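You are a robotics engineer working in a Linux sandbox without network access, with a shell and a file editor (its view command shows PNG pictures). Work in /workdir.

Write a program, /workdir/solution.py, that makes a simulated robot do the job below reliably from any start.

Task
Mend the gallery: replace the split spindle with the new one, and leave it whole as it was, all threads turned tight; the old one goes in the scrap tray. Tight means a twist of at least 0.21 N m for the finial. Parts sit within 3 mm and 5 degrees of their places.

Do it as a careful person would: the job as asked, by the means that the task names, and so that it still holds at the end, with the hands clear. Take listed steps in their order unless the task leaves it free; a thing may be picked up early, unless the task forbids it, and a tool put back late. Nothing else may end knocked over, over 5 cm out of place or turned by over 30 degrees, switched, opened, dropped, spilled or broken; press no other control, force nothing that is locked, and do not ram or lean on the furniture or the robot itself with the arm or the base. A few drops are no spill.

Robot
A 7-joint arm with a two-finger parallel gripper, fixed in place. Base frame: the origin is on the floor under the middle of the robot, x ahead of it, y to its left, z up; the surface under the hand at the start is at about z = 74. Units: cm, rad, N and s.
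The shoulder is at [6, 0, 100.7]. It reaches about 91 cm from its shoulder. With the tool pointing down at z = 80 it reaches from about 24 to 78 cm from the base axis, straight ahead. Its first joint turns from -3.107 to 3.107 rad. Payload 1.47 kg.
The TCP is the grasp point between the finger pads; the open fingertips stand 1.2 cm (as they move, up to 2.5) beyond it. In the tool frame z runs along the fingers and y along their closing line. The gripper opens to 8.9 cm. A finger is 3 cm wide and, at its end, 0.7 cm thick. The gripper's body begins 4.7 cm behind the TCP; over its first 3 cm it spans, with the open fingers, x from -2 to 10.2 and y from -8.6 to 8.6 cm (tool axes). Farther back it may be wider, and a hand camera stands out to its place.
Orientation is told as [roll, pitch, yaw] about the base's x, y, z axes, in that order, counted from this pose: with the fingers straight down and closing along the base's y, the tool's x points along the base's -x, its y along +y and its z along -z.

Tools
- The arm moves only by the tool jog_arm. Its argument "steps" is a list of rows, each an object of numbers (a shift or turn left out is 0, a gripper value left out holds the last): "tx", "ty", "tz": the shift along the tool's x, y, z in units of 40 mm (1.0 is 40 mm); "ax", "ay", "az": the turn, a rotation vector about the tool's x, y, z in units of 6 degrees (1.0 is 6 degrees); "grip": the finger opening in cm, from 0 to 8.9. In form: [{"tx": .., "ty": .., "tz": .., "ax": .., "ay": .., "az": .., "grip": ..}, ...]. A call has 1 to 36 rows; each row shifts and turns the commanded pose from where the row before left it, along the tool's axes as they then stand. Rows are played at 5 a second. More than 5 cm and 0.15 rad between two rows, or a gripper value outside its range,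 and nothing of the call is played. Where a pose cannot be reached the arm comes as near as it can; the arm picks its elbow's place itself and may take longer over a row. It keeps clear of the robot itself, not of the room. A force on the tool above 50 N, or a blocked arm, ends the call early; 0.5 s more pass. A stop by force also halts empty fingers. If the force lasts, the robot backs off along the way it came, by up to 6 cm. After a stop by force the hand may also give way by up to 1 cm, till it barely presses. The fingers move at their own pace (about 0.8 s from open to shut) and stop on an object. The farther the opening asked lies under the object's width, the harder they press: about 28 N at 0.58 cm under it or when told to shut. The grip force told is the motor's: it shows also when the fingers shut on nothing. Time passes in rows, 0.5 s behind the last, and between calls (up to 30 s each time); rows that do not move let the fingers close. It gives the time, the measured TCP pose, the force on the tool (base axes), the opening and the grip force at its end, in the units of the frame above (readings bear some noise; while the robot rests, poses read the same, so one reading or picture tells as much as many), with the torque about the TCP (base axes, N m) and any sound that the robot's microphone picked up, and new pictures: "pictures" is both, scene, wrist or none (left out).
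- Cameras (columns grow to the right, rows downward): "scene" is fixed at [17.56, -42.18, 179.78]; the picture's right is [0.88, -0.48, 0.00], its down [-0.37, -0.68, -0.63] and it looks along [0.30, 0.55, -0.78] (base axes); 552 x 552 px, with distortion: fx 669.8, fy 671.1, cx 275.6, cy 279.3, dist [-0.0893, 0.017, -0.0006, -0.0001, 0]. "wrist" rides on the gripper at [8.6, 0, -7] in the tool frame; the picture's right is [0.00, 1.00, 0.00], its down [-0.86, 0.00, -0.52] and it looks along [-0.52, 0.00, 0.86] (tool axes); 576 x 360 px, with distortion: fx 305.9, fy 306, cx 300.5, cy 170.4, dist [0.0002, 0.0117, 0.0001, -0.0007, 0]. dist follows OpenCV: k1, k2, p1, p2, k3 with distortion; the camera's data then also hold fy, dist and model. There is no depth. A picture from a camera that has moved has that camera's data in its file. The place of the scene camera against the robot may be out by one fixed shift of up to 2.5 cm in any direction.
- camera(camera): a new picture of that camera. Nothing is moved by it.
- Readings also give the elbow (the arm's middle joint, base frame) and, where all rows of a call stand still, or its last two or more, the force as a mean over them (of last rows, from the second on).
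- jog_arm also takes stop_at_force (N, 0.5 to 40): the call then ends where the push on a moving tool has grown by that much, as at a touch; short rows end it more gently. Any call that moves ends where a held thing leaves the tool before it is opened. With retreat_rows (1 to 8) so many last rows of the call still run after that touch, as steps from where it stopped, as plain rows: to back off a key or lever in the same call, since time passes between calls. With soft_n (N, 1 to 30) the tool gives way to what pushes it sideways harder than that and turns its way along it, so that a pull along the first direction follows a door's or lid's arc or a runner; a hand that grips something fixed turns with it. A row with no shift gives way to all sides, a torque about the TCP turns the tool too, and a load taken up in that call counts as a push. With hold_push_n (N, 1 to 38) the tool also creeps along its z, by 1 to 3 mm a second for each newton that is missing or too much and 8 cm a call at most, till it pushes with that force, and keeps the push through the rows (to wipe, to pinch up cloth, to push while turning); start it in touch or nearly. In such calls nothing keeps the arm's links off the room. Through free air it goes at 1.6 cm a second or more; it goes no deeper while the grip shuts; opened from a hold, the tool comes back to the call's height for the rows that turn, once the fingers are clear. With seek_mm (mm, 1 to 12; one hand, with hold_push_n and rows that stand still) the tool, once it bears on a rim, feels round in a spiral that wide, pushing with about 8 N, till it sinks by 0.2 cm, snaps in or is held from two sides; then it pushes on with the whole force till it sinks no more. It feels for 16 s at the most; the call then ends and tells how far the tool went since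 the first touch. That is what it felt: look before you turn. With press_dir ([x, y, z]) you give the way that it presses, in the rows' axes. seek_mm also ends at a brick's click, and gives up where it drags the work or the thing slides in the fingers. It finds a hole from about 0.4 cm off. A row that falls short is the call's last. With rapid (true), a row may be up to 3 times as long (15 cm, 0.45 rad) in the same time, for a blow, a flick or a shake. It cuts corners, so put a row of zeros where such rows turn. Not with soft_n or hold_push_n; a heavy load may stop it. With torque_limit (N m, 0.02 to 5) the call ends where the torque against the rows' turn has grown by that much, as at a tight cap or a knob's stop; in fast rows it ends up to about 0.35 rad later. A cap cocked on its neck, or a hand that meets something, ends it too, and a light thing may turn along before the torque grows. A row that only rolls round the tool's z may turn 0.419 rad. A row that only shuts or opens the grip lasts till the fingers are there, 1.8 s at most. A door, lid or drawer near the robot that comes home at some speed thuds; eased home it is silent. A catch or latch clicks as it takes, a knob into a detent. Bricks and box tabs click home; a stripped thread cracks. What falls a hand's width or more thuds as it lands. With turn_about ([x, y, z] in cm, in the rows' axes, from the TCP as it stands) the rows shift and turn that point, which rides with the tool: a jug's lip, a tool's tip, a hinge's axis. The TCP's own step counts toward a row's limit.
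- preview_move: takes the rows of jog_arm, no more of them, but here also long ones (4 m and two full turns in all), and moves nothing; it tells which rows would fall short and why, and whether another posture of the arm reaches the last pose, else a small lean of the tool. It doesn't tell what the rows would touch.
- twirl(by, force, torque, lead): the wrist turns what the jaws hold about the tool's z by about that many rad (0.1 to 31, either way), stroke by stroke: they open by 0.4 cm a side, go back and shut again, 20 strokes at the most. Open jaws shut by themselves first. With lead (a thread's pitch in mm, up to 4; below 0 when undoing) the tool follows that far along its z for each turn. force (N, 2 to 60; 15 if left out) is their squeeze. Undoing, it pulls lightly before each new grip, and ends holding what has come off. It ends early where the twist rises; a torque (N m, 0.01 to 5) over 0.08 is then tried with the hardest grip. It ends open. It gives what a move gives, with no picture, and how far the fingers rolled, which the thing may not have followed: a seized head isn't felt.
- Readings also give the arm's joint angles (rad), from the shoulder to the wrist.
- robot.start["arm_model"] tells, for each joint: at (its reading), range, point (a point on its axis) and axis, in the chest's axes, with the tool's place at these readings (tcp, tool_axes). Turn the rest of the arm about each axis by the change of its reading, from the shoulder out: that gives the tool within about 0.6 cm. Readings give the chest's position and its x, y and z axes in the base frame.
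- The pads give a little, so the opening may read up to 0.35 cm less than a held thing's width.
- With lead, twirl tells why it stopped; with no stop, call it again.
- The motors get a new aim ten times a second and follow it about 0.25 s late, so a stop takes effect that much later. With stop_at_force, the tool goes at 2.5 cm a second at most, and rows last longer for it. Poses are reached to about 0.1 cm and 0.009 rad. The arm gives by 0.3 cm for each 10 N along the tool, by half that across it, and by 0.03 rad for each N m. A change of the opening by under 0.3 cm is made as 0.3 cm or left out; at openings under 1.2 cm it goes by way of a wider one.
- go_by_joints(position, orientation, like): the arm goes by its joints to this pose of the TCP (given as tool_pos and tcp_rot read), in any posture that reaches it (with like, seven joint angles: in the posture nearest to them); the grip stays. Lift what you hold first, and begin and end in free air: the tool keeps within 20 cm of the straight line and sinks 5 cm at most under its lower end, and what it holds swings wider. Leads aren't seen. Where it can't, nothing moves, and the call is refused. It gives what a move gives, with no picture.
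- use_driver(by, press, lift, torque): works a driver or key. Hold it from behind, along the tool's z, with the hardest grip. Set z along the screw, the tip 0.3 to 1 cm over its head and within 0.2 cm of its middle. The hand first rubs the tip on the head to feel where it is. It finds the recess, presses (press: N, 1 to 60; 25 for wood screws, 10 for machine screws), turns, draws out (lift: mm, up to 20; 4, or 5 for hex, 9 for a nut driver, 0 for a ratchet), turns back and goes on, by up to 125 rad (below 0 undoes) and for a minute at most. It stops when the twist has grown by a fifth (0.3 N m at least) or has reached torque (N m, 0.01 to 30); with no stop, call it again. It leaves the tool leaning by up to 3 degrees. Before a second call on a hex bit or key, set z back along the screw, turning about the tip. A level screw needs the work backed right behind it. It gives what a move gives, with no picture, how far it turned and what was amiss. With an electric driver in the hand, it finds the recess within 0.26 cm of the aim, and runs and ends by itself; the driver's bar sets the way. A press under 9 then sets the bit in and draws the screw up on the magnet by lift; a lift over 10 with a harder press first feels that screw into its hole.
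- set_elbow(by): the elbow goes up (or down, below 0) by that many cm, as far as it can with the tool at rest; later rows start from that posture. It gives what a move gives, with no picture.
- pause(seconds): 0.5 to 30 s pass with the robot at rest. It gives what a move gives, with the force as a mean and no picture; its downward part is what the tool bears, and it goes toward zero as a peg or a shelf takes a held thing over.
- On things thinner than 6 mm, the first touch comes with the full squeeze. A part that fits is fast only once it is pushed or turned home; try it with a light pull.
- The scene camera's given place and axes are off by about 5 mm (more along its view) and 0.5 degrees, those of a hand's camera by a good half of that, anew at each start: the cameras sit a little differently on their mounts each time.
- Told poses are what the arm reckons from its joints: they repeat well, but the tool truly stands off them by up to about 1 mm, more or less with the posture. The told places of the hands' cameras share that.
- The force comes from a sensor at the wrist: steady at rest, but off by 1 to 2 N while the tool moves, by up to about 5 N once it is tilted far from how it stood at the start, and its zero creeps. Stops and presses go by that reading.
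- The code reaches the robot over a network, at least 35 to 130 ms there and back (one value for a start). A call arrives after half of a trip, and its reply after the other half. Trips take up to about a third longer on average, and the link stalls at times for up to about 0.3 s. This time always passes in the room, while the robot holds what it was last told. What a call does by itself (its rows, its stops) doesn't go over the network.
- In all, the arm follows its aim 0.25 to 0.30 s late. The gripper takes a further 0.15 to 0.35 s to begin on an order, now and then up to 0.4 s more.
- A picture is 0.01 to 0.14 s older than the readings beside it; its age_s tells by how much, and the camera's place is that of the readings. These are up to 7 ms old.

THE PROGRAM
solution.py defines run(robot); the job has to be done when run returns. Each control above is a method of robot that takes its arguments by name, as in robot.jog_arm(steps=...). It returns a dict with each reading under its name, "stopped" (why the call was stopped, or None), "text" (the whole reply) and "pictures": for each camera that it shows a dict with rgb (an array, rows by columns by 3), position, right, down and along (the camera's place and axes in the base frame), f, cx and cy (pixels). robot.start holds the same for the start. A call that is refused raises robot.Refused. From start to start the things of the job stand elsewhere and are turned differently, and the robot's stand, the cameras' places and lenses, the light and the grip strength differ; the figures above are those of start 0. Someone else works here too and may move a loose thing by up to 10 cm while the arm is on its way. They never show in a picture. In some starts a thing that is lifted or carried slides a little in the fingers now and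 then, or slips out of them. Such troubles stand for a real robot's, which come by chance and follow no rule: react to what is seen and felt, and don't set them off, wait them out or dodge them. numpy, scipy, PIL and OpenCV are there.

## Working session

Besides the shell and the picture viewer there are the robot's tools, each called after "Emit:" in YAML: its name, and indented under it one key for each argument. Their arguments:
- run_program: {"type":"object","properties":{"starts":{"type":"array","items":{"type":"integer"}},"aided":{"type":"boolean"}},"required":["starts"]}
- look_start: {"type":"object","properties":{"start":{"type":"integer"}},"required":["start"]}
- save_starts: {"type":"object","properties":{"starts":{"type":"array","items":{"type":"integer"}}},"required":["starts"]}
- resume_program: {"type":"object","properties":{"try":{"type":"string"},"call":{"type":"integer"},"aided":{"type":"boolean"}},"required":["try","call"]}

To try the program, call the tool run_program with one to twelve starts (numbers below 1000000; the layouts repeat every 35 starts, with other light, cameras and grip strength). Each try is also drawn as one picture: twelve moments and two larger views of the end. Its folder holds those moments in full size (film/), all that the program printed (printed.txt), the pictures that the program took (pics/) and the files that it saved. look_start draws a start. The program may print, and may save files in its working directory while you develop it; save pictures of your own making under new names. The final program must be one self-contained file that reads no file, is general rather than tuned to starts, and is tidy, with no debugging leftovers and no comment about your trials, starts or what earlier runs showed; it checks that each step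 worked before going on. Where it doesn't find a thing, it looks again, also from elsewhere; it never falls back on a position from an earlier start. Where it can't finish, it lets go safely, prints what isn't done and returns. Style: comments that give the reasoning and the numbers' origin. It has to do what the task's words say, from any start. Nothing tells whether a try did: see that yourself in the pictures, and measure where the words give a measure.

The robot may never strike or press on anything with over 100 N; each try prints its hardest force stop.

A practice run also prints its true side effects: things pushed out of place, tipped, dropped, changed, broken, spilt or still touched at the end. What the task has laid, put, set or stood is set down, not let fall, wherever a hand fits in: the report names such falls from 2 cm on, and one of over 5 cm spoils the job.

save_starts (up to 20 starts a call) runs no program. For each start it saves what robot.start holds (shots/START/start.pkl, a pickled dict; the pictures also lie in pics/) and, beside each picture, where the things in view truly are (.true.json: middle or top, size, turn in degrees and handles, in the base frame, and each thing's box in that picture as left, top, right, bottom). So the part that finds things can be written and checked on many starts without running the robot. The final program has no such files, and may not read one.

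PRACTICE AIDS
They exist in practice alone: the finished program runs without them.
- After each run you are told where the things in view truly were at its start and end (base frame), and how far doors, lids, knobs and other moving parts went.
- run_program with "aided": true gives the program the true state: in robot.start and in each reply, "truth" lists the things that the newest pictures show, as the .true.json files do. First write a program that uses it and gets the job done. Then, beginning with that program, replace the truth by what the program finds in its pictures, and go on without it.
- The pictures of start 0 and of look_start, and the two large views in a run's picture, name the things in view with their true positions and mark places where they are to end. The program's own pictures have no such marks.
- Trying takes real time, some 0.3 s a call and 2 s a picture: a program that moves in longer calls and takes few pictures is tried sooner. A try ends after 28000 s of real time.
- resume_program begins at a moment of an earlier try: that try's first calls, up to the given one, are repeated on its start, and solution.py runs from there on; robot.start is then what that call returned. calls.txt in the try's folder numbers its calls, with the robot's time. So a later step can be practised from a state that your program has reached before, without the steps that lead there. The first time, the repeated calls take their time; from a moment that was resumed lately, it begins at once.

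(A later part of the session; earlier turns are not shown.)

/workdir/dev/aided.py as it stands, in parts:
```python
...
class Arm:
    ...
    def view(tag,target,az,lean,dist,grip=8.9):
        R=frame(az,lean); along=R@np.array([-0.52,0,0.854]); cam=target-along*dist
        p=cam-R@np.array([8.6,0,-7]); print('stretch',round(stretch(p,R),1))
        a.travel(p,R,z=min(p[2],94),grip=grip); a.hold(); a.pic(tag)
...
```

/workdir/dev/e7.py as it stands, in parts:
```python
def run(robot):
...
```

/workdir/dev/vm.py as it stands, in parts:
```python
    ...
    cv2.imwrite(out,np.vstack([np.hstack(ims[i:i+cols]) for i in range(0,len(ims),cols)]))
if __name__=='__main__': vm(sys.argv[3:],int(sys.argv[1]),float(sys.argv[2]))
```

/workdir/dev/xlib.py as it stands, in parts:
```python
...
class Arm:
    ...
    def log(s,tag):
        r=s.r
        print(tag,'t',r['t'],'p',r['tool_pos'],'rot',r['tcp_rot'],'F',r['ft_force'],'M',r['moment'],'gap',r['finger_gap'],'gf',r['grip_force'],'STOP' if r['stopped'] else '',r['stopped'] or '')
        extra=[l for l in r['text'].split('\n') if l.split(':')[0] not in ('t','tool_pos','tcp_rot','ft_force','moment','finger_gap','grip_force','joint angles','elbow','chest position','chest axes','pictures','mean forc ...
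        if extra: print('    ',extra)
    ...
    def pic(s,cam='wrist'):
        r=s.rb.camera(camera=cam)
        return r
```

View /tmp/m.png

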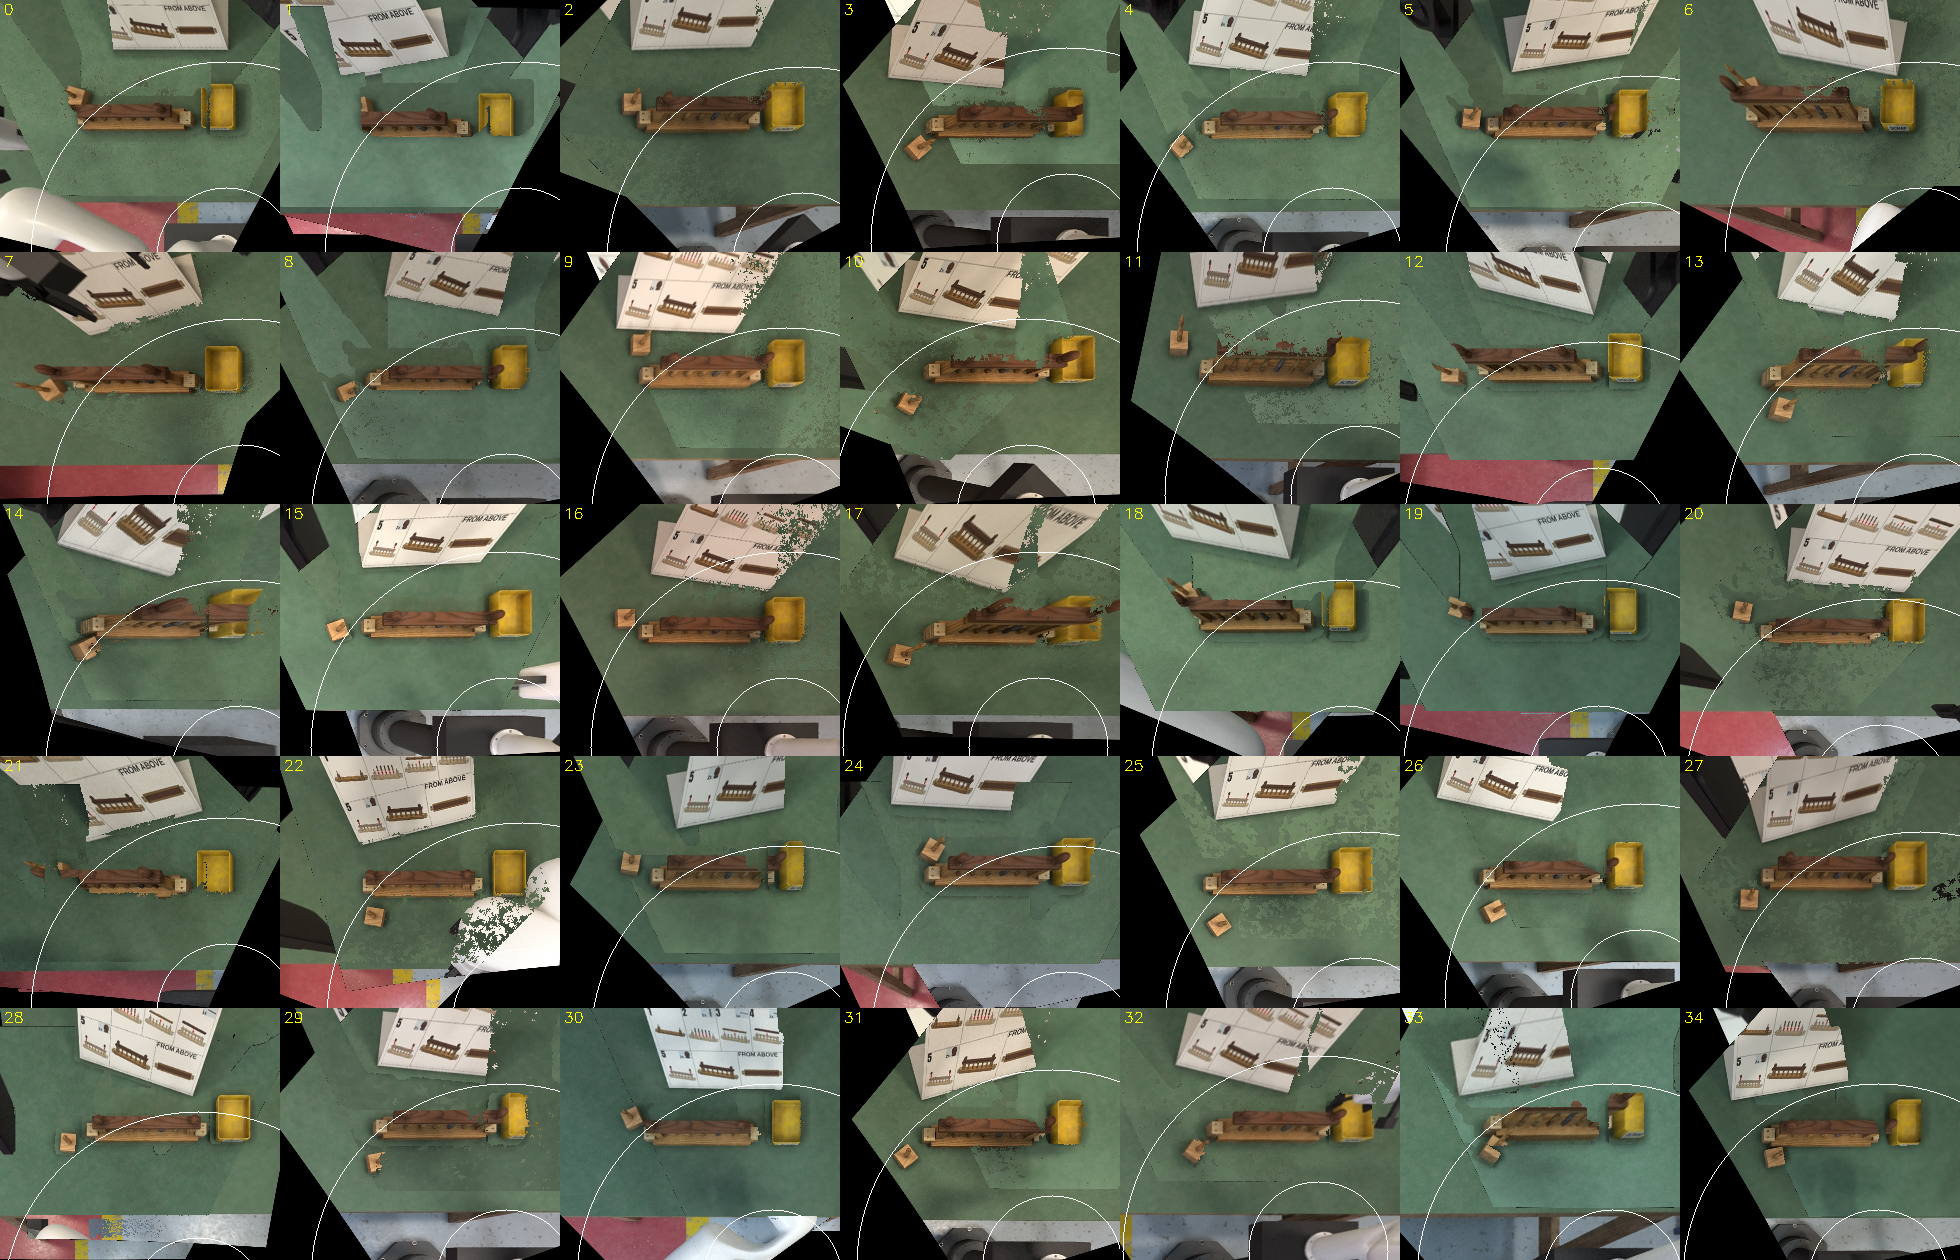

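```bash
cd /workdir/dev; cat > col.py <<'E'
import pickle,json,numpy as np,cv2
def proj(cam,P):
    d=P-cam['position']; z=d@cam['along']; x=d@cam['right']/z; y=d@cam['down']/z
    k1,k2,p1,p2,k3=cam['dist']; r=x*x+y*y; g=1+k1*r+k2*r*r
    u=cam['f']*(x*g+2*p1*x*y+p2*(r+2*x*x))+cam['cx']; v=cam['fy']*(y*g+p1*(r+2*y*y)+2*p2*x*y)+cam['cy']
    u[z<=0]=-1
    return u,v
np.set_printoptions(precision=2,suppress=True,linewidth=200)
for s in range(40):
    st=pickle.load(open(f'../shots/{s}/start.pkl','rb'))
    th=json.load(open(f'../shots/{s}/pics/000_scene.true.json'))['things']+json.load(open(f'../shots/{s}/pics/000_wrist.true.json'))['things']
    cap=[t for t in th if t['name']=='capping'][0]
    c=np.array(cap['centre']); c[2]=74; a=np.radians(cap['yaw']); u=np.array([np.cos(a),np.sin(a),0]); v=np.array([-u[1],u[0],0])
    for n in ('wrist',):
        cam=st['pictures'][n]; L=np.log(cv2.GaussianBlur(cam['rgb'].astype('f4'),(0,0),0.8)+4)
        ch=np.dstack([L[...,0]-L[...,1],L[...,2]-L[...,1],L[...,1]])
        def samp(us,vs,z):
            U,V=np.meshgrid(us,vs); P=c+U[...,None]*u+V[...,None]*v+[0,0,z]; x,y=proj(cam,P.reshape(-1,3)); h,w=ch.shape[:2]
            ok=(x>0)&(x<w-1)&(y>0)&(y<h-1); return ch[y[ok].astype(int),x[ok].astype(int)]
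        g=ch[(ch[...,0]<-0.12)&(ch[...,1]<0)&(ch[...,2]>3.6)]
        m=np.median(g,0); out=[f'{s:2d} tab {m} sd {1.48*np.median(abs(g-m),0)[:2]}']
        for nm,q in (('cap',samp(np.linspace(-10,10,40),[-1,0,1],9.8)),('oak',samp(np.linspace(-10,10,40),[-3,-2.7],2.2)),('tray',samp(np.linspace(28,32,9),np.linspace(2,8,9),0.4))):
            out.append(f'{nm} {np.median(q,0)-m}' if len(q)>10 else nm+' -')
        print(*out)
E
python3 col.py
```

```text
 0 tab [-0.2  -0.26  4.81] sd [0.02 0.02] cap [ 0.58 -0.08 -0.35] oak [ 0.48 -0.26  0.15] tray [ 0.41 -0.91  0.38]
 1 tab [-0.23 -0.17  4.91] sd [0.02 0.01] cap [ 0.58 -0.07 -0.45] oak [ 0.47 -0.23  0.07] tray [ 0.42 -0.89  0.34]
 2 tab [-0.16 -0.27  4.61] sd [0.02 0.02] cap [ 0.57 -0.06 -0.58] oak [ 0.48 -0.23 -0.06] tray [ 0.41 -0.84  0.45]
 3 tab [-0.21 -0.26  4.79] sd [0.03 0.02] cap [ 0.56 -0.06 -0.3 ] oak [ 0.48 -0.24  0.18] tray [ 0.41 -0.83  0.4 ]
 4 tab [-0.2  -0.25  4.82] sd [0.02 0.02] cap [ 0.56 -0.07 -0.34] oak [ 0.47 -0.26  0.1 ] tray [ 0.41 -0.88  0.38]
 5 tab [-0.19 -0.26  4.86] sd [0.03 0.03] cap [ 0.56 -0.07 -0.35] oak [ 0.48 -0.27  0.15] tray [ 0.38 -0.43 -0.73]
 6 tab [-0.17 -0.25  4.67] sd [0.02 0.02] cap [ 0.55 -0.04 -0.33] oak [ 0.47 -0.24  0.15] tray [ 0.42 -0.86  0.35]
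 7 tab [-0.17 -0.27  4.67] sd [0.02 0.02] cap [ 0.27  0.14 -1.17] oak [ 0.48 -0.26  0.11] tray [ 0.4  -0.72  0.35]
 8 tab [-0.2  -0.19  4.7 ] sd [0.02 0.02] cap [ 0.57 -0.08 -0.32] oak [ 0.48 -0.26  0.16] tray [ 0.41 -0.92  0.37]
 9 tab [-0.18 -0.26  4.8 ] sd [0.02 0.02] cap [ 0.58 -0.06 -0.34] oak [ 0.47 -0.24  0.12] tray [ 0.41 -0.9   0.3 ]
10 tab [-0.18 -0.3   4.73] sd [0.02 0.01] cap [ 0.56 -0.08 -0.31] oak [ 0.48 -0.26  0.16] tray -
11 tab [-0.18 -0.22  4.8 ] sd [0.02 0.02] cap [ 0.55 -0.05 -0.38] oak [ 0.47 -0.23  0.08] tray [ 0.41 -0.85  0.38]
12 tab [-0.21 -0.2   4.8 ] sd [0.02 0.02] cap [ 0.57 -0.08 -0.39] oak [ 0.48 -0.26  0.06] tray [ 0.42 -0.9   0.3 ]
13 tab [-0.21 -0.25  4.71] sd [0.02 0.02] cap [ 0.56 -0.06 -0.35] oak [ 0.46 -0.22  0.05] tray [ 0.42 -0.87  0.35]
14 tab [-0.19 -0.26  4.75] sd [0.02 0.02] cap [ 0.57 -0.07 -0.33] oak [ 0.48 -0.24  0.16] tray [ 0.41 -0.91  0.41]
15 tab [-0.21 -0.23  4.85] sd [0.02 0.02] cap [ 0.58 -0.08 -0.37] oak [ 0.47 -0.24  0.12] tray [ 0.41 -0.92  0.32]
16 tab [-0.16 -0.24  4.62] sd [0.02 0.02] cap - oak [ 0.48 -0.22  0.06] tray [ 0.4  -0.84  0.33]
17 tab [-0.16 -0.29  4.62] sd [0.02 0.01] cap [ 0.57 -0.08 -0.3 ] oak [ 0.49 -0.26  0.03] tray [ 0.4  -0.83  0.45]
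18 tab [-0.22 -0.24  4.86] sd [0.02 0.01] cap [ 0.57 -0.08 -0.35] oak [ 0.47 -0.25  0.08] tray [ 0.41 -0.88  0.34]
19 tab [-0.29 -0.18  4.65] sd [0.02 0.01] cap [ 0.58 -0.08 -0.39] oak [ 0.49 -0.25  0.05] tray [ 0.42 -0.92  0.33]
20 tab [-0.17 -0.24  4.72] sd [0.02 0.01] cap [ 0.58 -0.08 -0.37] oak [ 0.49 -0.25  0.16] tray [ 0.41 -0.88  0.42]
21 tab [-0.21 -0.24  4.54] sd [0.03 0.02] cap [ 0.59 -0.07 -0.43] oak [ 0.49 -0.25  0.08] tray [ 0.44 -0.89  0.44]
22 tab [-0.16 -0.27  4.64] sd [0.02 0.02] cap [ 0.58 -0.09 -0.33] oak [ 0.48 -0.26  0.16] tray [ 0.42 -0.95  0.35]
23 tab [-0.22 -0.24  4.7 ] sd [0.02 0.02] cap [ 0.57 -0.07 -0.33] oak [ 0.48 -0.24  0.1 ] tray [ 0.42 -0.89  0.36]
24 tab [-0.21 -0.2   4.75] sd [0.02 0.01] cap [ 0.56 -0.06 -0.35] oak [ 0.5  -0.26  0.05] tray [ 0.25  0.22 -1.31]
25 tab [-0.15 -0.28  4.91] sd [0.02 0.02] cap [ 0.54 -0.05 -0.46] oak [ 0.46 -0.22 -0.13] tray [ 0.4  -0.85  0.36]
26 tab [-0.21 -0.23  4.81] sd [0.02 0.02] cap [ 0.57 -0.06 -0.53] oak [ 0.47 -0.25 -0.01] tray [ 0.41 -0.8   0.33]
27 tab [-0.16 -0.24  4.63] sd [0.02 0.01] cap [ 0.56 -0.08 -0.3 ] oak [ 0.5  -0.26  0.09] tray [ 0.41 -0.85  0.43]
28 tab [-0.25 -0.21  4.75] sd [0.02 0.01] cap [ 0.54 -0.02 -0.58] oak [ 0.48 -0.24  0.05] tray [ 0.43 -0.93  0.32]
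29 tab [-0.19 -0.21  4.62] sd [0.02 0.02] cap [ 0.56 -0.05 -0.46] oak [ 0.48 -0.22 -0.01] tray [ 0.41 -0.85  0.41]
30 tab [-0.25 -0.16  4.64] sd [0.03 0.03] cap [ 0.57 -0.05 -0.36] oak [ 0.5  -0.24  0.13] tray [ 0.43 -0.93  0.43]
31 tab [-0.19 -0.26  4.85] sd [0.02 0.02] cap [ 0.55 -0.04 -0.42] oak [ 0.48 -0.22 -0.23] tray [ 0.4  -0.86  0.38]
32 tab [-0.18 -0.24  4.69] sd [0.02 0.02] cap [ 0.58 -0.08 -0.33] oak [ 0.48 -0.26  0.1 ] tray [ 0.41 -0.86  0.39]
33 tab [-0.29 -0.15  4.87] sd [0.02 0.01] cap [ 0.57 -0.07 -0.31] oak [ 0.47 -0.25  0.11] tray [ 0.41 -0.82  0.39]
34 tab [-0.28 -0.21  4.61] sd [0.03 0.02] cap [ 0.56 -0.04 -0.28] oak [ 0.5  -0.25  0.17] tray [ 0.43 -0.94  0.41]
35 tab [-0.19 -0.21  4.63] sd [0.02 0.02] cap [ 0.59 -0.08 -0.37] oak [ 0.47 -0.23  0.07] tray [ 0.24  0.26 -1.23]
36 tab [-0.2  -0.26  4.7 ] sd [0.02 0.02] cap [ 0.57 -0.07 -0.33] oak [ 0.48 -0.26  0.14] tray [ 0.41 -0.86  0.46]
37 tab [-0.17 -0.28  4.66] sd [0.02 0.02] cap [ 0.58 -0.09 -0.29] oak [ 0.49 -0.27  0.19] tray [ 0.42 -0.98  0.42]
38 tab [-0.21 -0.23  4.75] sd [0.02 0.01] cap - oak - tray [ 0.4  -0.71  0.28]
39 tab [-0.22 -0.2   4.77] sd [0.02 0.02] cap [ 0.56 -0.05 -0.36] oak [ 0.47 -0.24  0.07] tray [ 0.41 -0.86  0.39]
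```

```bash
cd /workdir/dev; python3 - <<'E'
import pickle,cv2,numpy as np,glob
def crop(f,x,y,w,h,s):
    d=pickle.load(open(glob.glob(f)[0],'rb')); im=d['pic']['rgb'][y:y+h,x:x+w,::-1]
    im=(255*(im/255.)**0.7).astype('u1')
    return cv2.resize(im,None,fx=s,fy=s,interpolation=cv2.INTER_CUBIC)
a=crop('../runs/011_start9/v023*',0,80,576,200,3)
b=crop('../runs/011_start9/v022*',50,90,240,130,3.6); c=crop('../runs/011_start9/v031*',250,0,240,130,3.6)
d=crop('../runs/011_start9/v029*',250,190,96,125,4); e=crop('../runs/011_start9/v025*',250,130,96,125,4); f=crop('../runs/011_start9/v052*',250,120,96,125,4); g=crop('../runs/011_start9/v003*',250,200,144,125,4)
cv2.imwrite('/tmp/m.png',np.vstack([a,np.hstack([b,c]),np.hstack([d,e,f,g])]))
E
```

```text
(no output)
```

View /tmp/m.png

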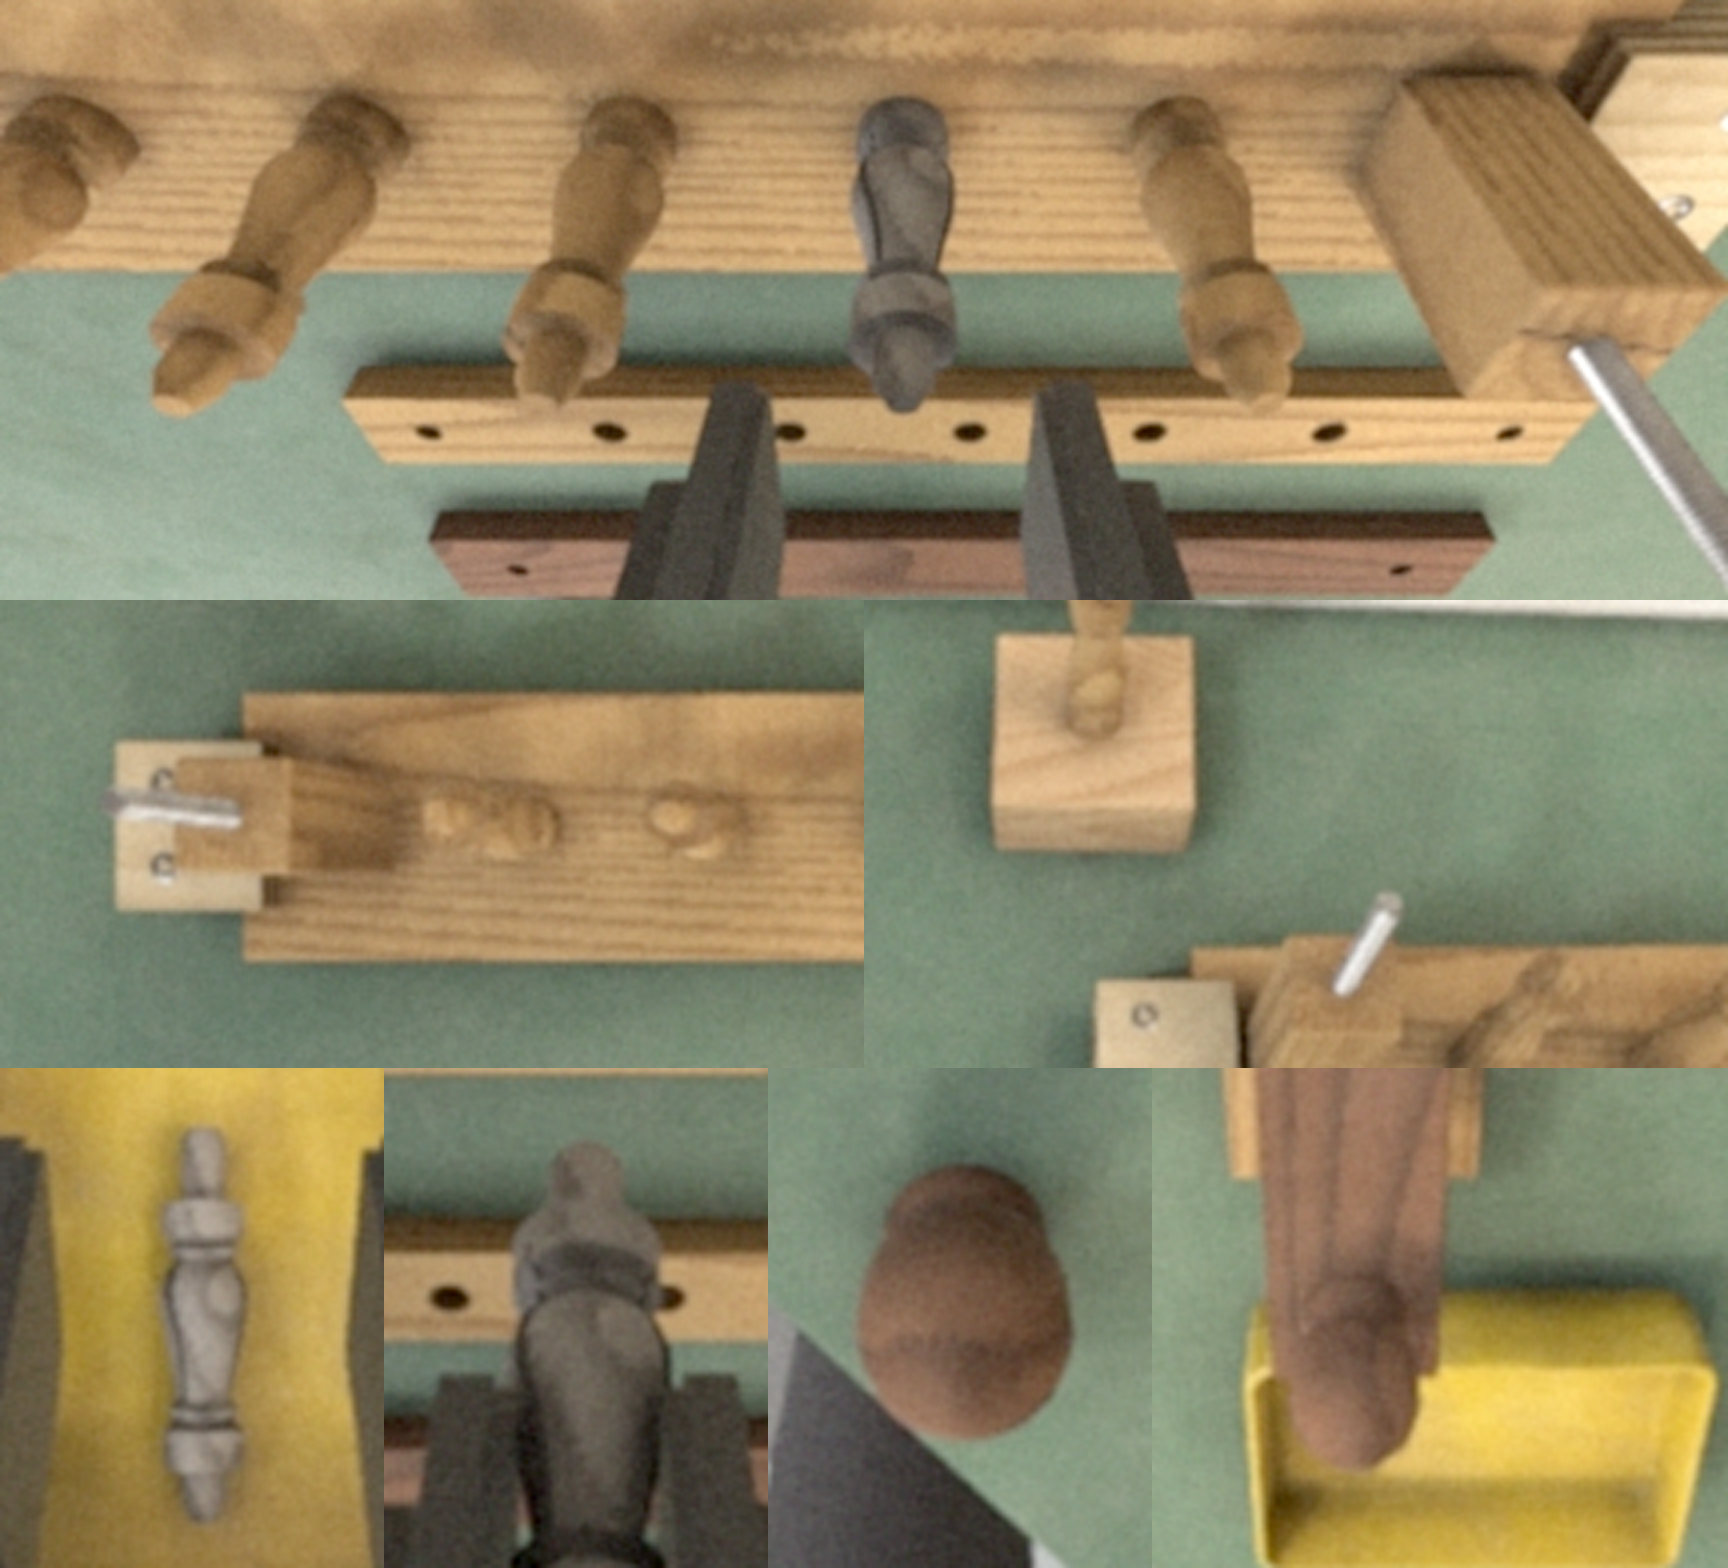

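```bash
cd /workdir/dev; cat > vis.py <<'E'
import numpy as np, cv2
from scipy.spatial.transform import Rotation as Rot
UP=np.array([0,0,1.]); TABLE=74.0
def turn(v): return Rot.from_rotvec(v).as_matrix()
def heading(a): return np.array([np.cos(a),np.sin(a),0.])
def box(length,width,z0,z1,x=0.0):
    cuts=np.linspace(x-length/2,x+length/2,2+int(length//12))
    return [np.array([(a,b,c) for a in ends for b in (-width/2,width/2) for c in (z0,z1)]) for ends in zip(cuts,cuts[1:])]
def turned(*rings):
    a=np.linspace(0,2*np.pi,24,endpoint=False)
    return [np.array([(r*np.cos(t),r*np.sin(t),z) for z,r in rings for t in a])]
def shifted(pieces,d): return [p+d for p in pieces]
class View:
    def __init__(s,pic,mount):
        s.K=np.array([[pic['f'],0,pic['cx']],[0,pic.get('fy',pic['f']),pic['cy']],[0,0,1.]])
        rgb=cv2.undistort(np.asarray(pic['rgb'],np.float32),s.K,np.array(pic.get('dist',[0]*5),float)); s.rgb=rgb
        s.told=np.array(pic['position'],float),Rot.from_matrix(np.column_stack([pic['right'],pic['down'],pic['along']])).as_matrix()
        s.mount=mount
        L=np.log(cv2.GaussianBlur(rgb,(0,0),0.8)+4); red,blue=L[...,0]-L[...,1],L[...,2]-L[...,1]
        green=(red<-0.08)&(blue<-0.03)&(L[...,1]>3.6)
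        r0,b0=(np.median(red[green]),np.median(blue[green])) if green.any() else (-0.2,-0.23)
        s.red,s.blue,s.light=red-r0,blue-b0,L[...,1]
        s.excess=rgb[...,0]-np.exp(r0)*rgb[...,1]
        s.table=(s.red<0.12)&(abs(s.blue)<0.2)&(s.light>3.2)
    def camera(s):
        p,R=s.told; return p+R@s.mount[:3],R@turn(s.mount[3:])
    def project(s,P):
        p,R=s.camera(); Q=(P-p)@R
        return (Q@s.K.T)[...,:2]/np.maximum(Q[...,2:],1e-3),Q
def sample(im,xy,border=0.):
    xy=xy.astype(np.float32); return cv2.remap(im.astype(np.float32),xy[...,0],xy[...,1],cv2.INTER_LINEAR,borderValue=border)
def outline(view,pieces,pose,step=3.0):
    cover=np.zeros(view.red.shape,np.uint8); Ps,Ns=[],[]
    for piece in pieces:
        P=piece@pose[1].T+pose[0]; xy,Q=view.project(P)
        if Q[:,2].min()<1: continue
        h=cv2.convexHull(xy.astype(np.float32),returnPoints=False)[:,0]; 
        cv2.fillConvexPoly(cover,np.round(xy[h]*8).astype(np.int32),1,shift=3)
        g=np.roll(h,-1); e=xy[g]-xy[h]; l=np.linalg.norm(e,axis=1)+1e-9; run=np.r_[0,np.cumsum(l)]
        s=np.arange(step/2,run[-1],step); k=np.searchsorted(run,s)-1; t=(s-run[k])/l[k]
        t=t/Q[g[k],2]/((1-t)/Q[h[k],2]+t/Q[g[k],2])
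        Ps.append(P[h[k]]+t[:,None]*(P[g[k]]-P[h[k]])); Ns.append(e[k,::-1]*[1,-1]/l[k,None])
    if not Ps: return np.zeros((0,3)),np.zeros((0,2)),cover
    P,N=np.vstack(Ps),np.vstack(Ns); xy=view.project(P)[0]; H,W=cover.shape
    ok=np.all((xy>6)&(xy<[W-7,H-7]),1); P,N,xy=P[ok],N[ok],xy[ok]
    if len(P):
        ok=sample(cover,xy[:,None]+N[:,None]*np.array([1.8,3.5])[:,None]).max(1)<0.3; P,N=P[ok],N[ok]
    return P,N,cover
def edges(view,xy,N,reach,least=0.3):
    s=np.arange(-reach-3,reach+3.1,0.5); line=xy[:,None]+N[:,None]*s[:,None]
    red,tab,e=sample(view.red,line),sample(view.table,line),sample(view.excess,line)
    fall=e[:,4:-8]-e[:,8:-4]
    ok=(red[:,1:-11]>least)&(tab[:,11:-1]>0.5)
    score=np.where(ok,np.maximum(fall,0)*np.exp(-0.5*(s[6:-6]/reach)**2),0); k=score.argmax(1); i=np.arange(len(k))
    w=e[i[:,None],k[:,None]+np.arange(1,12)]; g=np.maximum(w[:,:-2]-w[:,2:],0)**2+1e-9
    return s[6:-6][k]+g@np.arange(-2,2.1,0.5)/g.sum(1),score[i,k]>0
E
cat > dims.py <<'E'
import pickle,glob,sys
from vis import *
from scipy.optimize import least_squares
np.set_printoptions(precision=3,suppress=True,linewidth=200)
D=dict(bl=35,bw=7,bh=2.2,cx=18.7,cl=4,cw=4.2,ch=3.6,pw=2.4,fr=1.4,fz=2.45,fh=1.45,capl=34.8,capw=4,capz=9.8,raill=33.6,railw=3)
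def finial(d):
    a=np.radians([-60,-40,-20,0,20,40,60,80])
    return turned((0,1.15),(0.5,1.15))+turned((0.5,0.8),(1.2,0.8))+turned(*[(d['fz']+d['fh']*np.sin(t),d['fr']*np.cos(t)) for t in a])
def gal(d,level):
    p=box(d['bl'],d['bw'],0,d['bh'])
    for s in (-1,1): p+=box(d['cl'],d['cw'],0,d['ch'],s*d['cx'])+box(d['pw'],d['pw'],d['bh'],7.4,s*15)
    if level>0: p+=box(d['raill'],d['railw'],7.4,8.6)
    if level>1: p+=box(d['capl'],d['capw'],8.6,d['capz'])
    if level>2: p+=shifted(finial(d),[15,0,9.8])+shifted(finial(d),[-15,0,9.8])
    return p
LV={0:3,1:3,2:3,3:3,4:3,5:3,17:1,22:0,30:0,31:0,38:0,39:0,44:1,45:1,50:2,65:3,26:0,29:0}
def load(run):
    mount=np.zeros(6); V=[]
    for k,l in LV.items():
        f=glob.glob(f'../runs/{run}/v{k:03d}_*.pkl')
        if f:
            d=pickle.load(open(f[0],'rb')); v=View(d['pic'],mount); v.level=l; v.k=k; v.tag=d['tag']; V.append(v)
            if k==0: cap=[t for t in d['truth'] if t['name']=='capping'][0]
    return V,mount,np.array([*cap['centre'][:2],74,np.radians(cap['yaw'])])
def draw(v,pieces,pose,sc=2):
    im=cv2.resize(np.clip(v.rgb[...,::-1],0,255).astype('u1'),None,fx=sc,fy=sc,interpolation=cv2.INTER_CUBIC)
    P,N,_=outline(v,pieces,pose)
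    if len(P):
        xy=v.project(P)[0]; r,ok=edges(v,xy,N,3)
        for p,o,e in zip(xy,ok,r): cv2.circle(im,tuple(np.round(((p+0.5)*sc-0.5)*8).astype(int).tolist()),6,((0,255,0) if abs(e)<0.7 else (0,255,255)) if o else (0,0,255),-1,cv2.LINE_AA,3)
    return im
if __name__=='__main__':
    V,mount,x=load(sys.argv[1]); print('true',x)
    free=sys.argv[2].split(',') if len(sys.argv)>2 else []
    for reach in (12,8,5,3,3,3):
        A,b=[],[]
        for v in V:
            pose=(x[:3],turn(UP*x[3])); pieces=gal(D,v.level); P,N,_=outline(v,pieces,pose)
            if not len(P): continue
            xy,Q=v.project(P); r,ok=edges(v,xy,N,reach)
            g=np.column_stack([N*np.diag(v.K)[:2],-np.sum(N*(xy-v.K[:2,2]),1)])/Q[:,2:]; gw=g@v.camera()[1].T
            J=[gw,np.cross(P-x[:3],gw)[:,2:],-g,-np.cross(Q,g)]
            for n in free:
                P2,N2,_=outline(v,gal({**D,n:D[n]+0.05},v.level),pose,1.0); xy2=v.project(P2)[0]
                j=(np.linalg.norm(xy[:,None]-xy2,axis=2)+3*np.linalg.norm(N[:,None]-N2,axis=2)).argmin(1); J.append(np.clip(np.sum((xy2[j]-xy)*N,1)/0.05,-40,40)[:,None])
            w=ok/np.sqrt(1+(r/(reach/4))**2); A.append(np.hstack(J)*w[:,None]); b.append(r*w); v.stat=(ok.sum(),len(ok),np.median(abs(r[ok])) if ok.any() else 0,np.median(r[ok]) if ok.any() else 0)
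        A=np.vstack(A); b=np.hstack(b); dx=np.linalg.solve(A.T@A+np.eye(A.shape[1])*3,A.T@b)
        x+=dx[:4]; mount+=dx[4:10]
        for n,e in zip(free,dx[10:]): D[n]+=e
    print(x,mount[:3],np.degrees(mount[3:]),{n:round(float(D[n]),2) for n in free})
    if len(sys.argv)>3:
      for v in V: print(v.k,v.tag,np.array(v.stat))
      ims=[draw(v,gal(D,v.level),(x[:3],turn(UP*x[3])),1.5) for v in V if v.k in (0,1,2,3,5,22,31,17)]
      cv2.imwrite('/tmp/m.png',np.vstack([np.hstack(ims[i:i+2]) for i in range(0,8,2)]))
E
time python3 dims.py 011_start9 bl,bw,bh,cx,cl,cw,ch,fr,fz,capl,capw,raill 1
```

```text
true [58.    31.    74.    -1.571]
[57.998 30.953 74.031 -1.57 ] [ 0.032 -0.144 -0.112] [-0.132 -0.011  0.015] {'bl': 35.61, 'bw': 7.25, 'bh': 2.18, 'cx': 18.21, 'cl': 4.72, 'cw': 4.42, 'ch': 3.11, 'fr': 1.38, 'fz': 2.42, 'capl': 34.67, 'capw': 3.91, 'raill': 33.59}
0 over [265.    267.      0.298  -0.247]
1 far [204.    206.      0.161  -0.052]
2 top [336.    365.      0.185   0.028]
3 endA [174.    211.      0.183   0.068]
4 endB [209.    210.      0.155   0.021]
5 fin0 [252.    266.      0.204  -0.124]
17 bare [354.    366.      0.163   0.015]
22 bare [324.    339.      0.14    0.086]
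30 socket [377.    404.      0.128  -0.035]
31 far2 [194.    198.      0.202   0.09 ]
38 new_done [315.    372.      0.516   0.337]
39 plank_look [167.    171.      0.2    -0.193]
44 plank_done [202.    230.      0.143   0.038]Traceback (most recent call last):
  File "/workdir/dev/dims.py", line 52, in <module>
    for v in V: print(v.k,v.tag,np.array(v.stat))
                                         ^^^^^^
AttributeError: 'View' object has no attribute 'stat'

real	0m26.630s
user	0m22.819s
sys	0m2.527s
```

View /tmp/m.png

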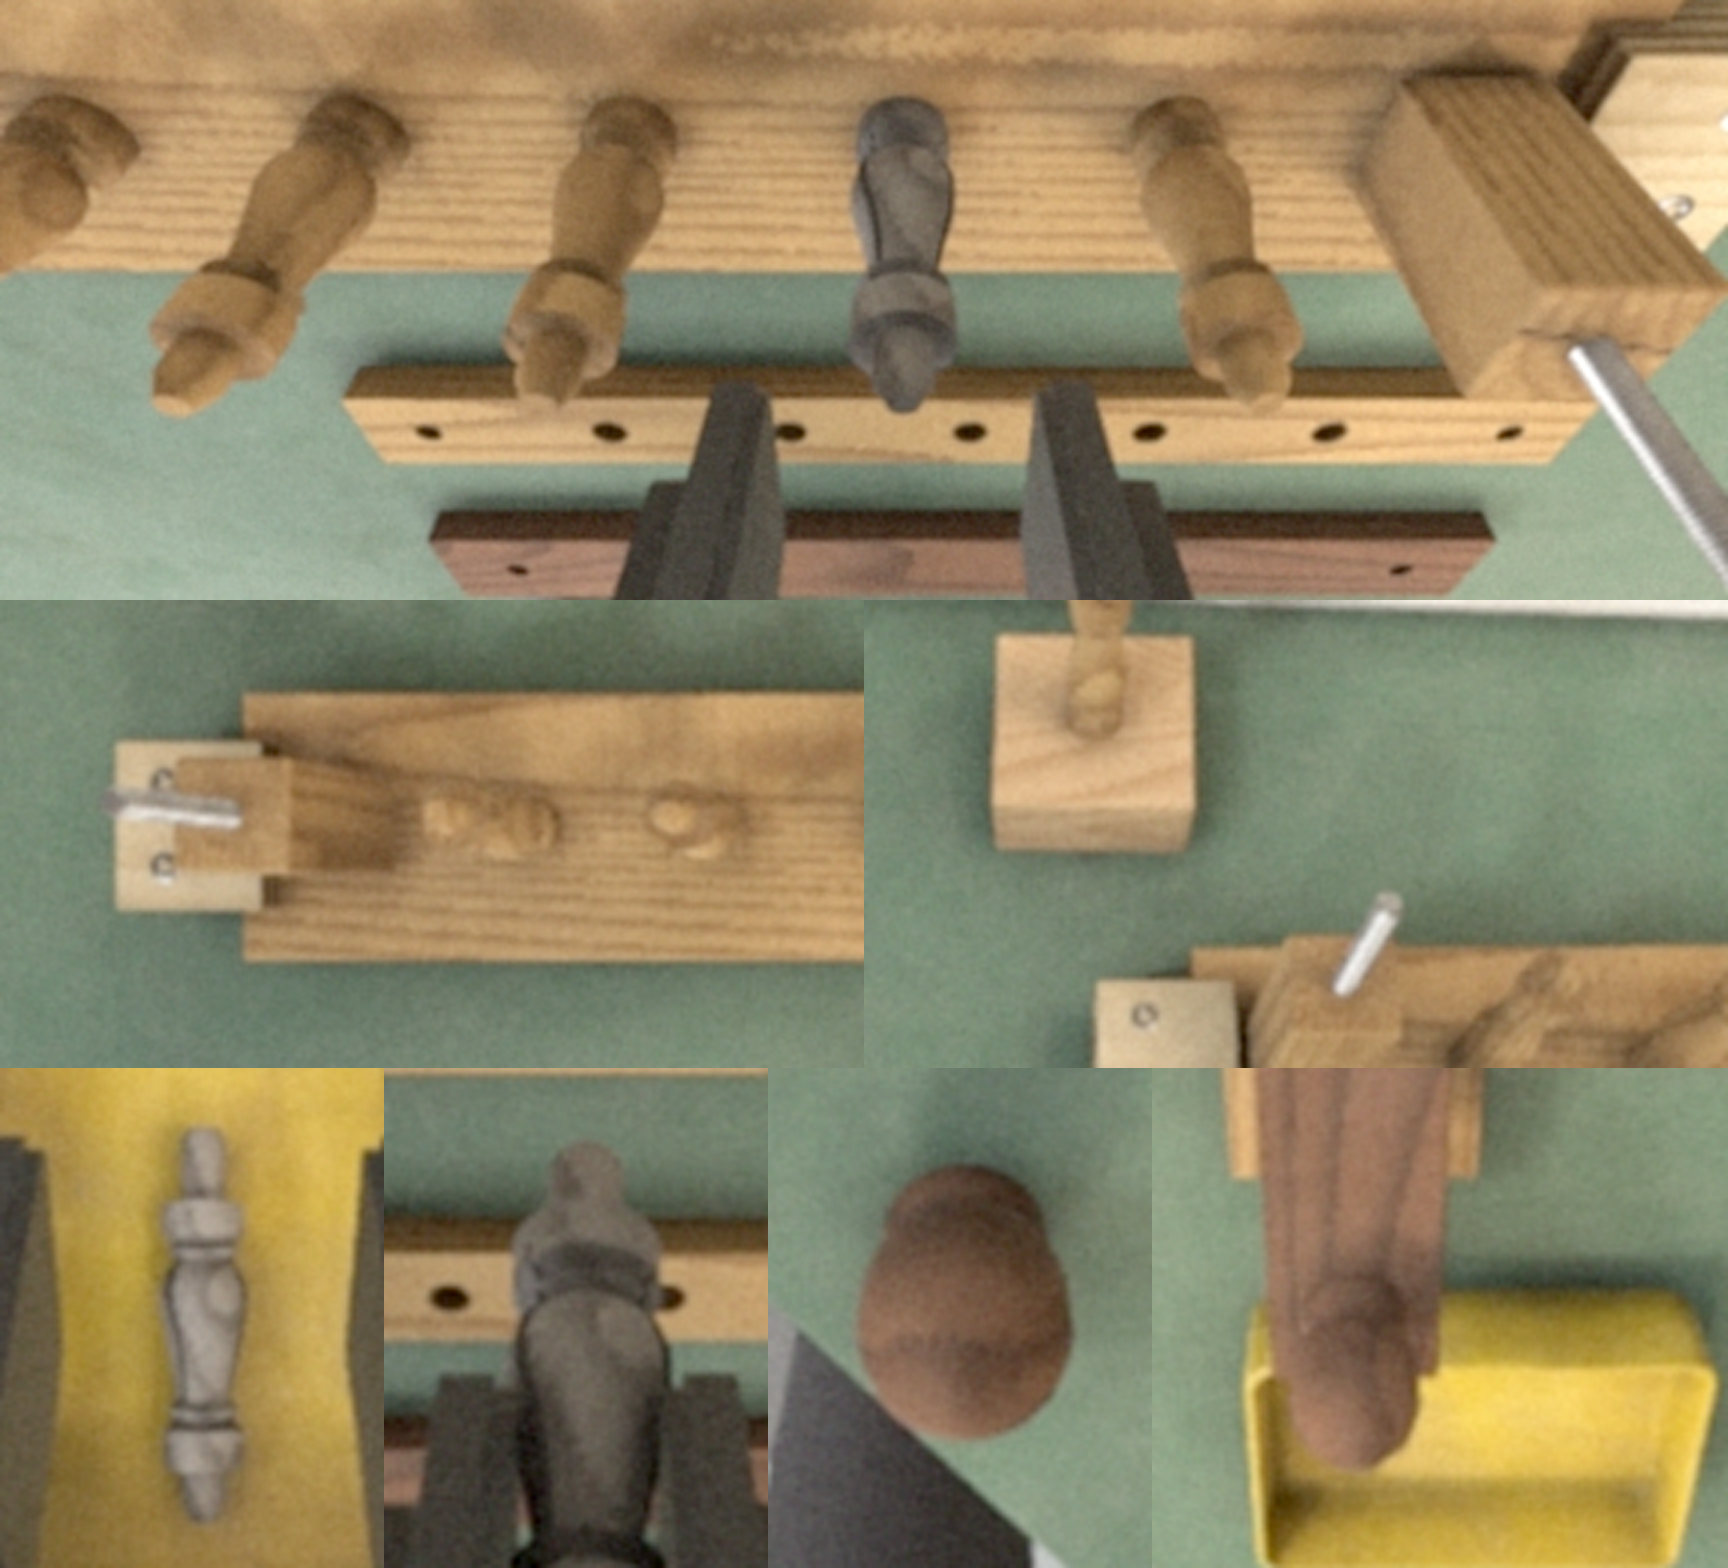

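```bash
cd /workdir/dev; sed -i "s/print(v.k,v.tag,np.array(v.stat))/pass/; s/^D=dict(bl=35,bw=7,bh=2.2,cx=18.7,cl=4,cw=4.2,ch=3.6/D=dict(bl=35.6,bw=7.25,bh=2.2,cx=18.2,cl=4.7,cw=4.4,ch=3.1/; s/(12,8,5,3,3,3)/(10,5,3,3)/" dims.py; for s in 2 17 23 9; do python3 dims.py 011_start$s bl,bw,bh,cx,cl,cw,ch,fr,fz,capl,capw,raill 1; done
```

```text
true [66.5   -8.5   74.    -2.356]
[66.483 -8.51  74.06  -2.355] [ 0.026 -0.099 -0.058] [ 0.134  0.114 -0.119] {'bl': 35.45, 'bw': 7.18, 'bh': 2.36, 'cx': 18.29, 'cl': 4.6, 'cw': 4.41, 'ch': 3.12, 'fr': 1.39, 'fz': 2.42, 'capl': 34.72, 'capw': 3.91, 'raill': 33.62}
true [48.    21.    74.    -1.571]
[48.009 20.978 74.023 -1.571] [ 0.183  0.282 -0.318] [-0.386  0.029  0.226] {'bl': 35.53, 'bw': 7.19, 'bh': 2.25, 'cx': 18.25, 'cl': 4.61, 'cw': 4.39, 'ch': 3.12, 'fr': 1.36, 'fz': 2.47, 'capl': 34.68, 'capw': 3.89, 'raill': 33.64}
true [63.    31.    74.    -1.571]
[62.987 31.043 74.006 -1.569] [ 0.084  0.024 -0.379] [-0.023  0.033  0.163] {'bl': 35.48, 'bw': 7.18, 'bh': 2.29, 'cx': 18.2, 'cl': 4.7, 'cw': 4.39, 'ch': 3.13, 'fr': 1.39, 'fz': 2.46, 'capl': 34.69, 'capw': 3.95, 'raill': 33.58}
true [58.    31.    74.    -1.571]
[57.998 30.953 74.033 -1.57 ] [ 0.032 -0.143 -0.112] [-0.131 -0.01   0.016] {'bl': 35.62, 'bw': 7.25, 'bh': 2.17, 'cx': 18.09, 'cl': 4.95, 'cw': 4.43, 'ch': 3.1, 'fr': 1.38, 'fz': 2.43, 'capl': 34.67, 'capw': 3.91, 'raill': 33.58}Traceback (most recent call last):
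  File "/workdir/dev/dims.py", line 54, in <module>
    cv2.imwrite('/tmp/m.png',np.vstack([np.hstack(ims[i:i+2]) for i in range(0,8,2)]))
                             ~~~~~~~~~^^^^^^^^^^^^^^^^^^^^^^^^^^^^^^^^^^^^^^^^^^^^^^^
    return _nx.concatenate(arrs, 0, dtype=dtype, casting=casting)
           ~~~~~~~~~~~~~~~^^^^^^^^^^^^^^^^^^^^^^^^^^^^^^^^^^^^^^^
ValueError: all the input array dimensions except for the concatenation axis must match exactly, but along dimension 1, the array at index 0 has size 1728 and the array at index 3 has size 864
```

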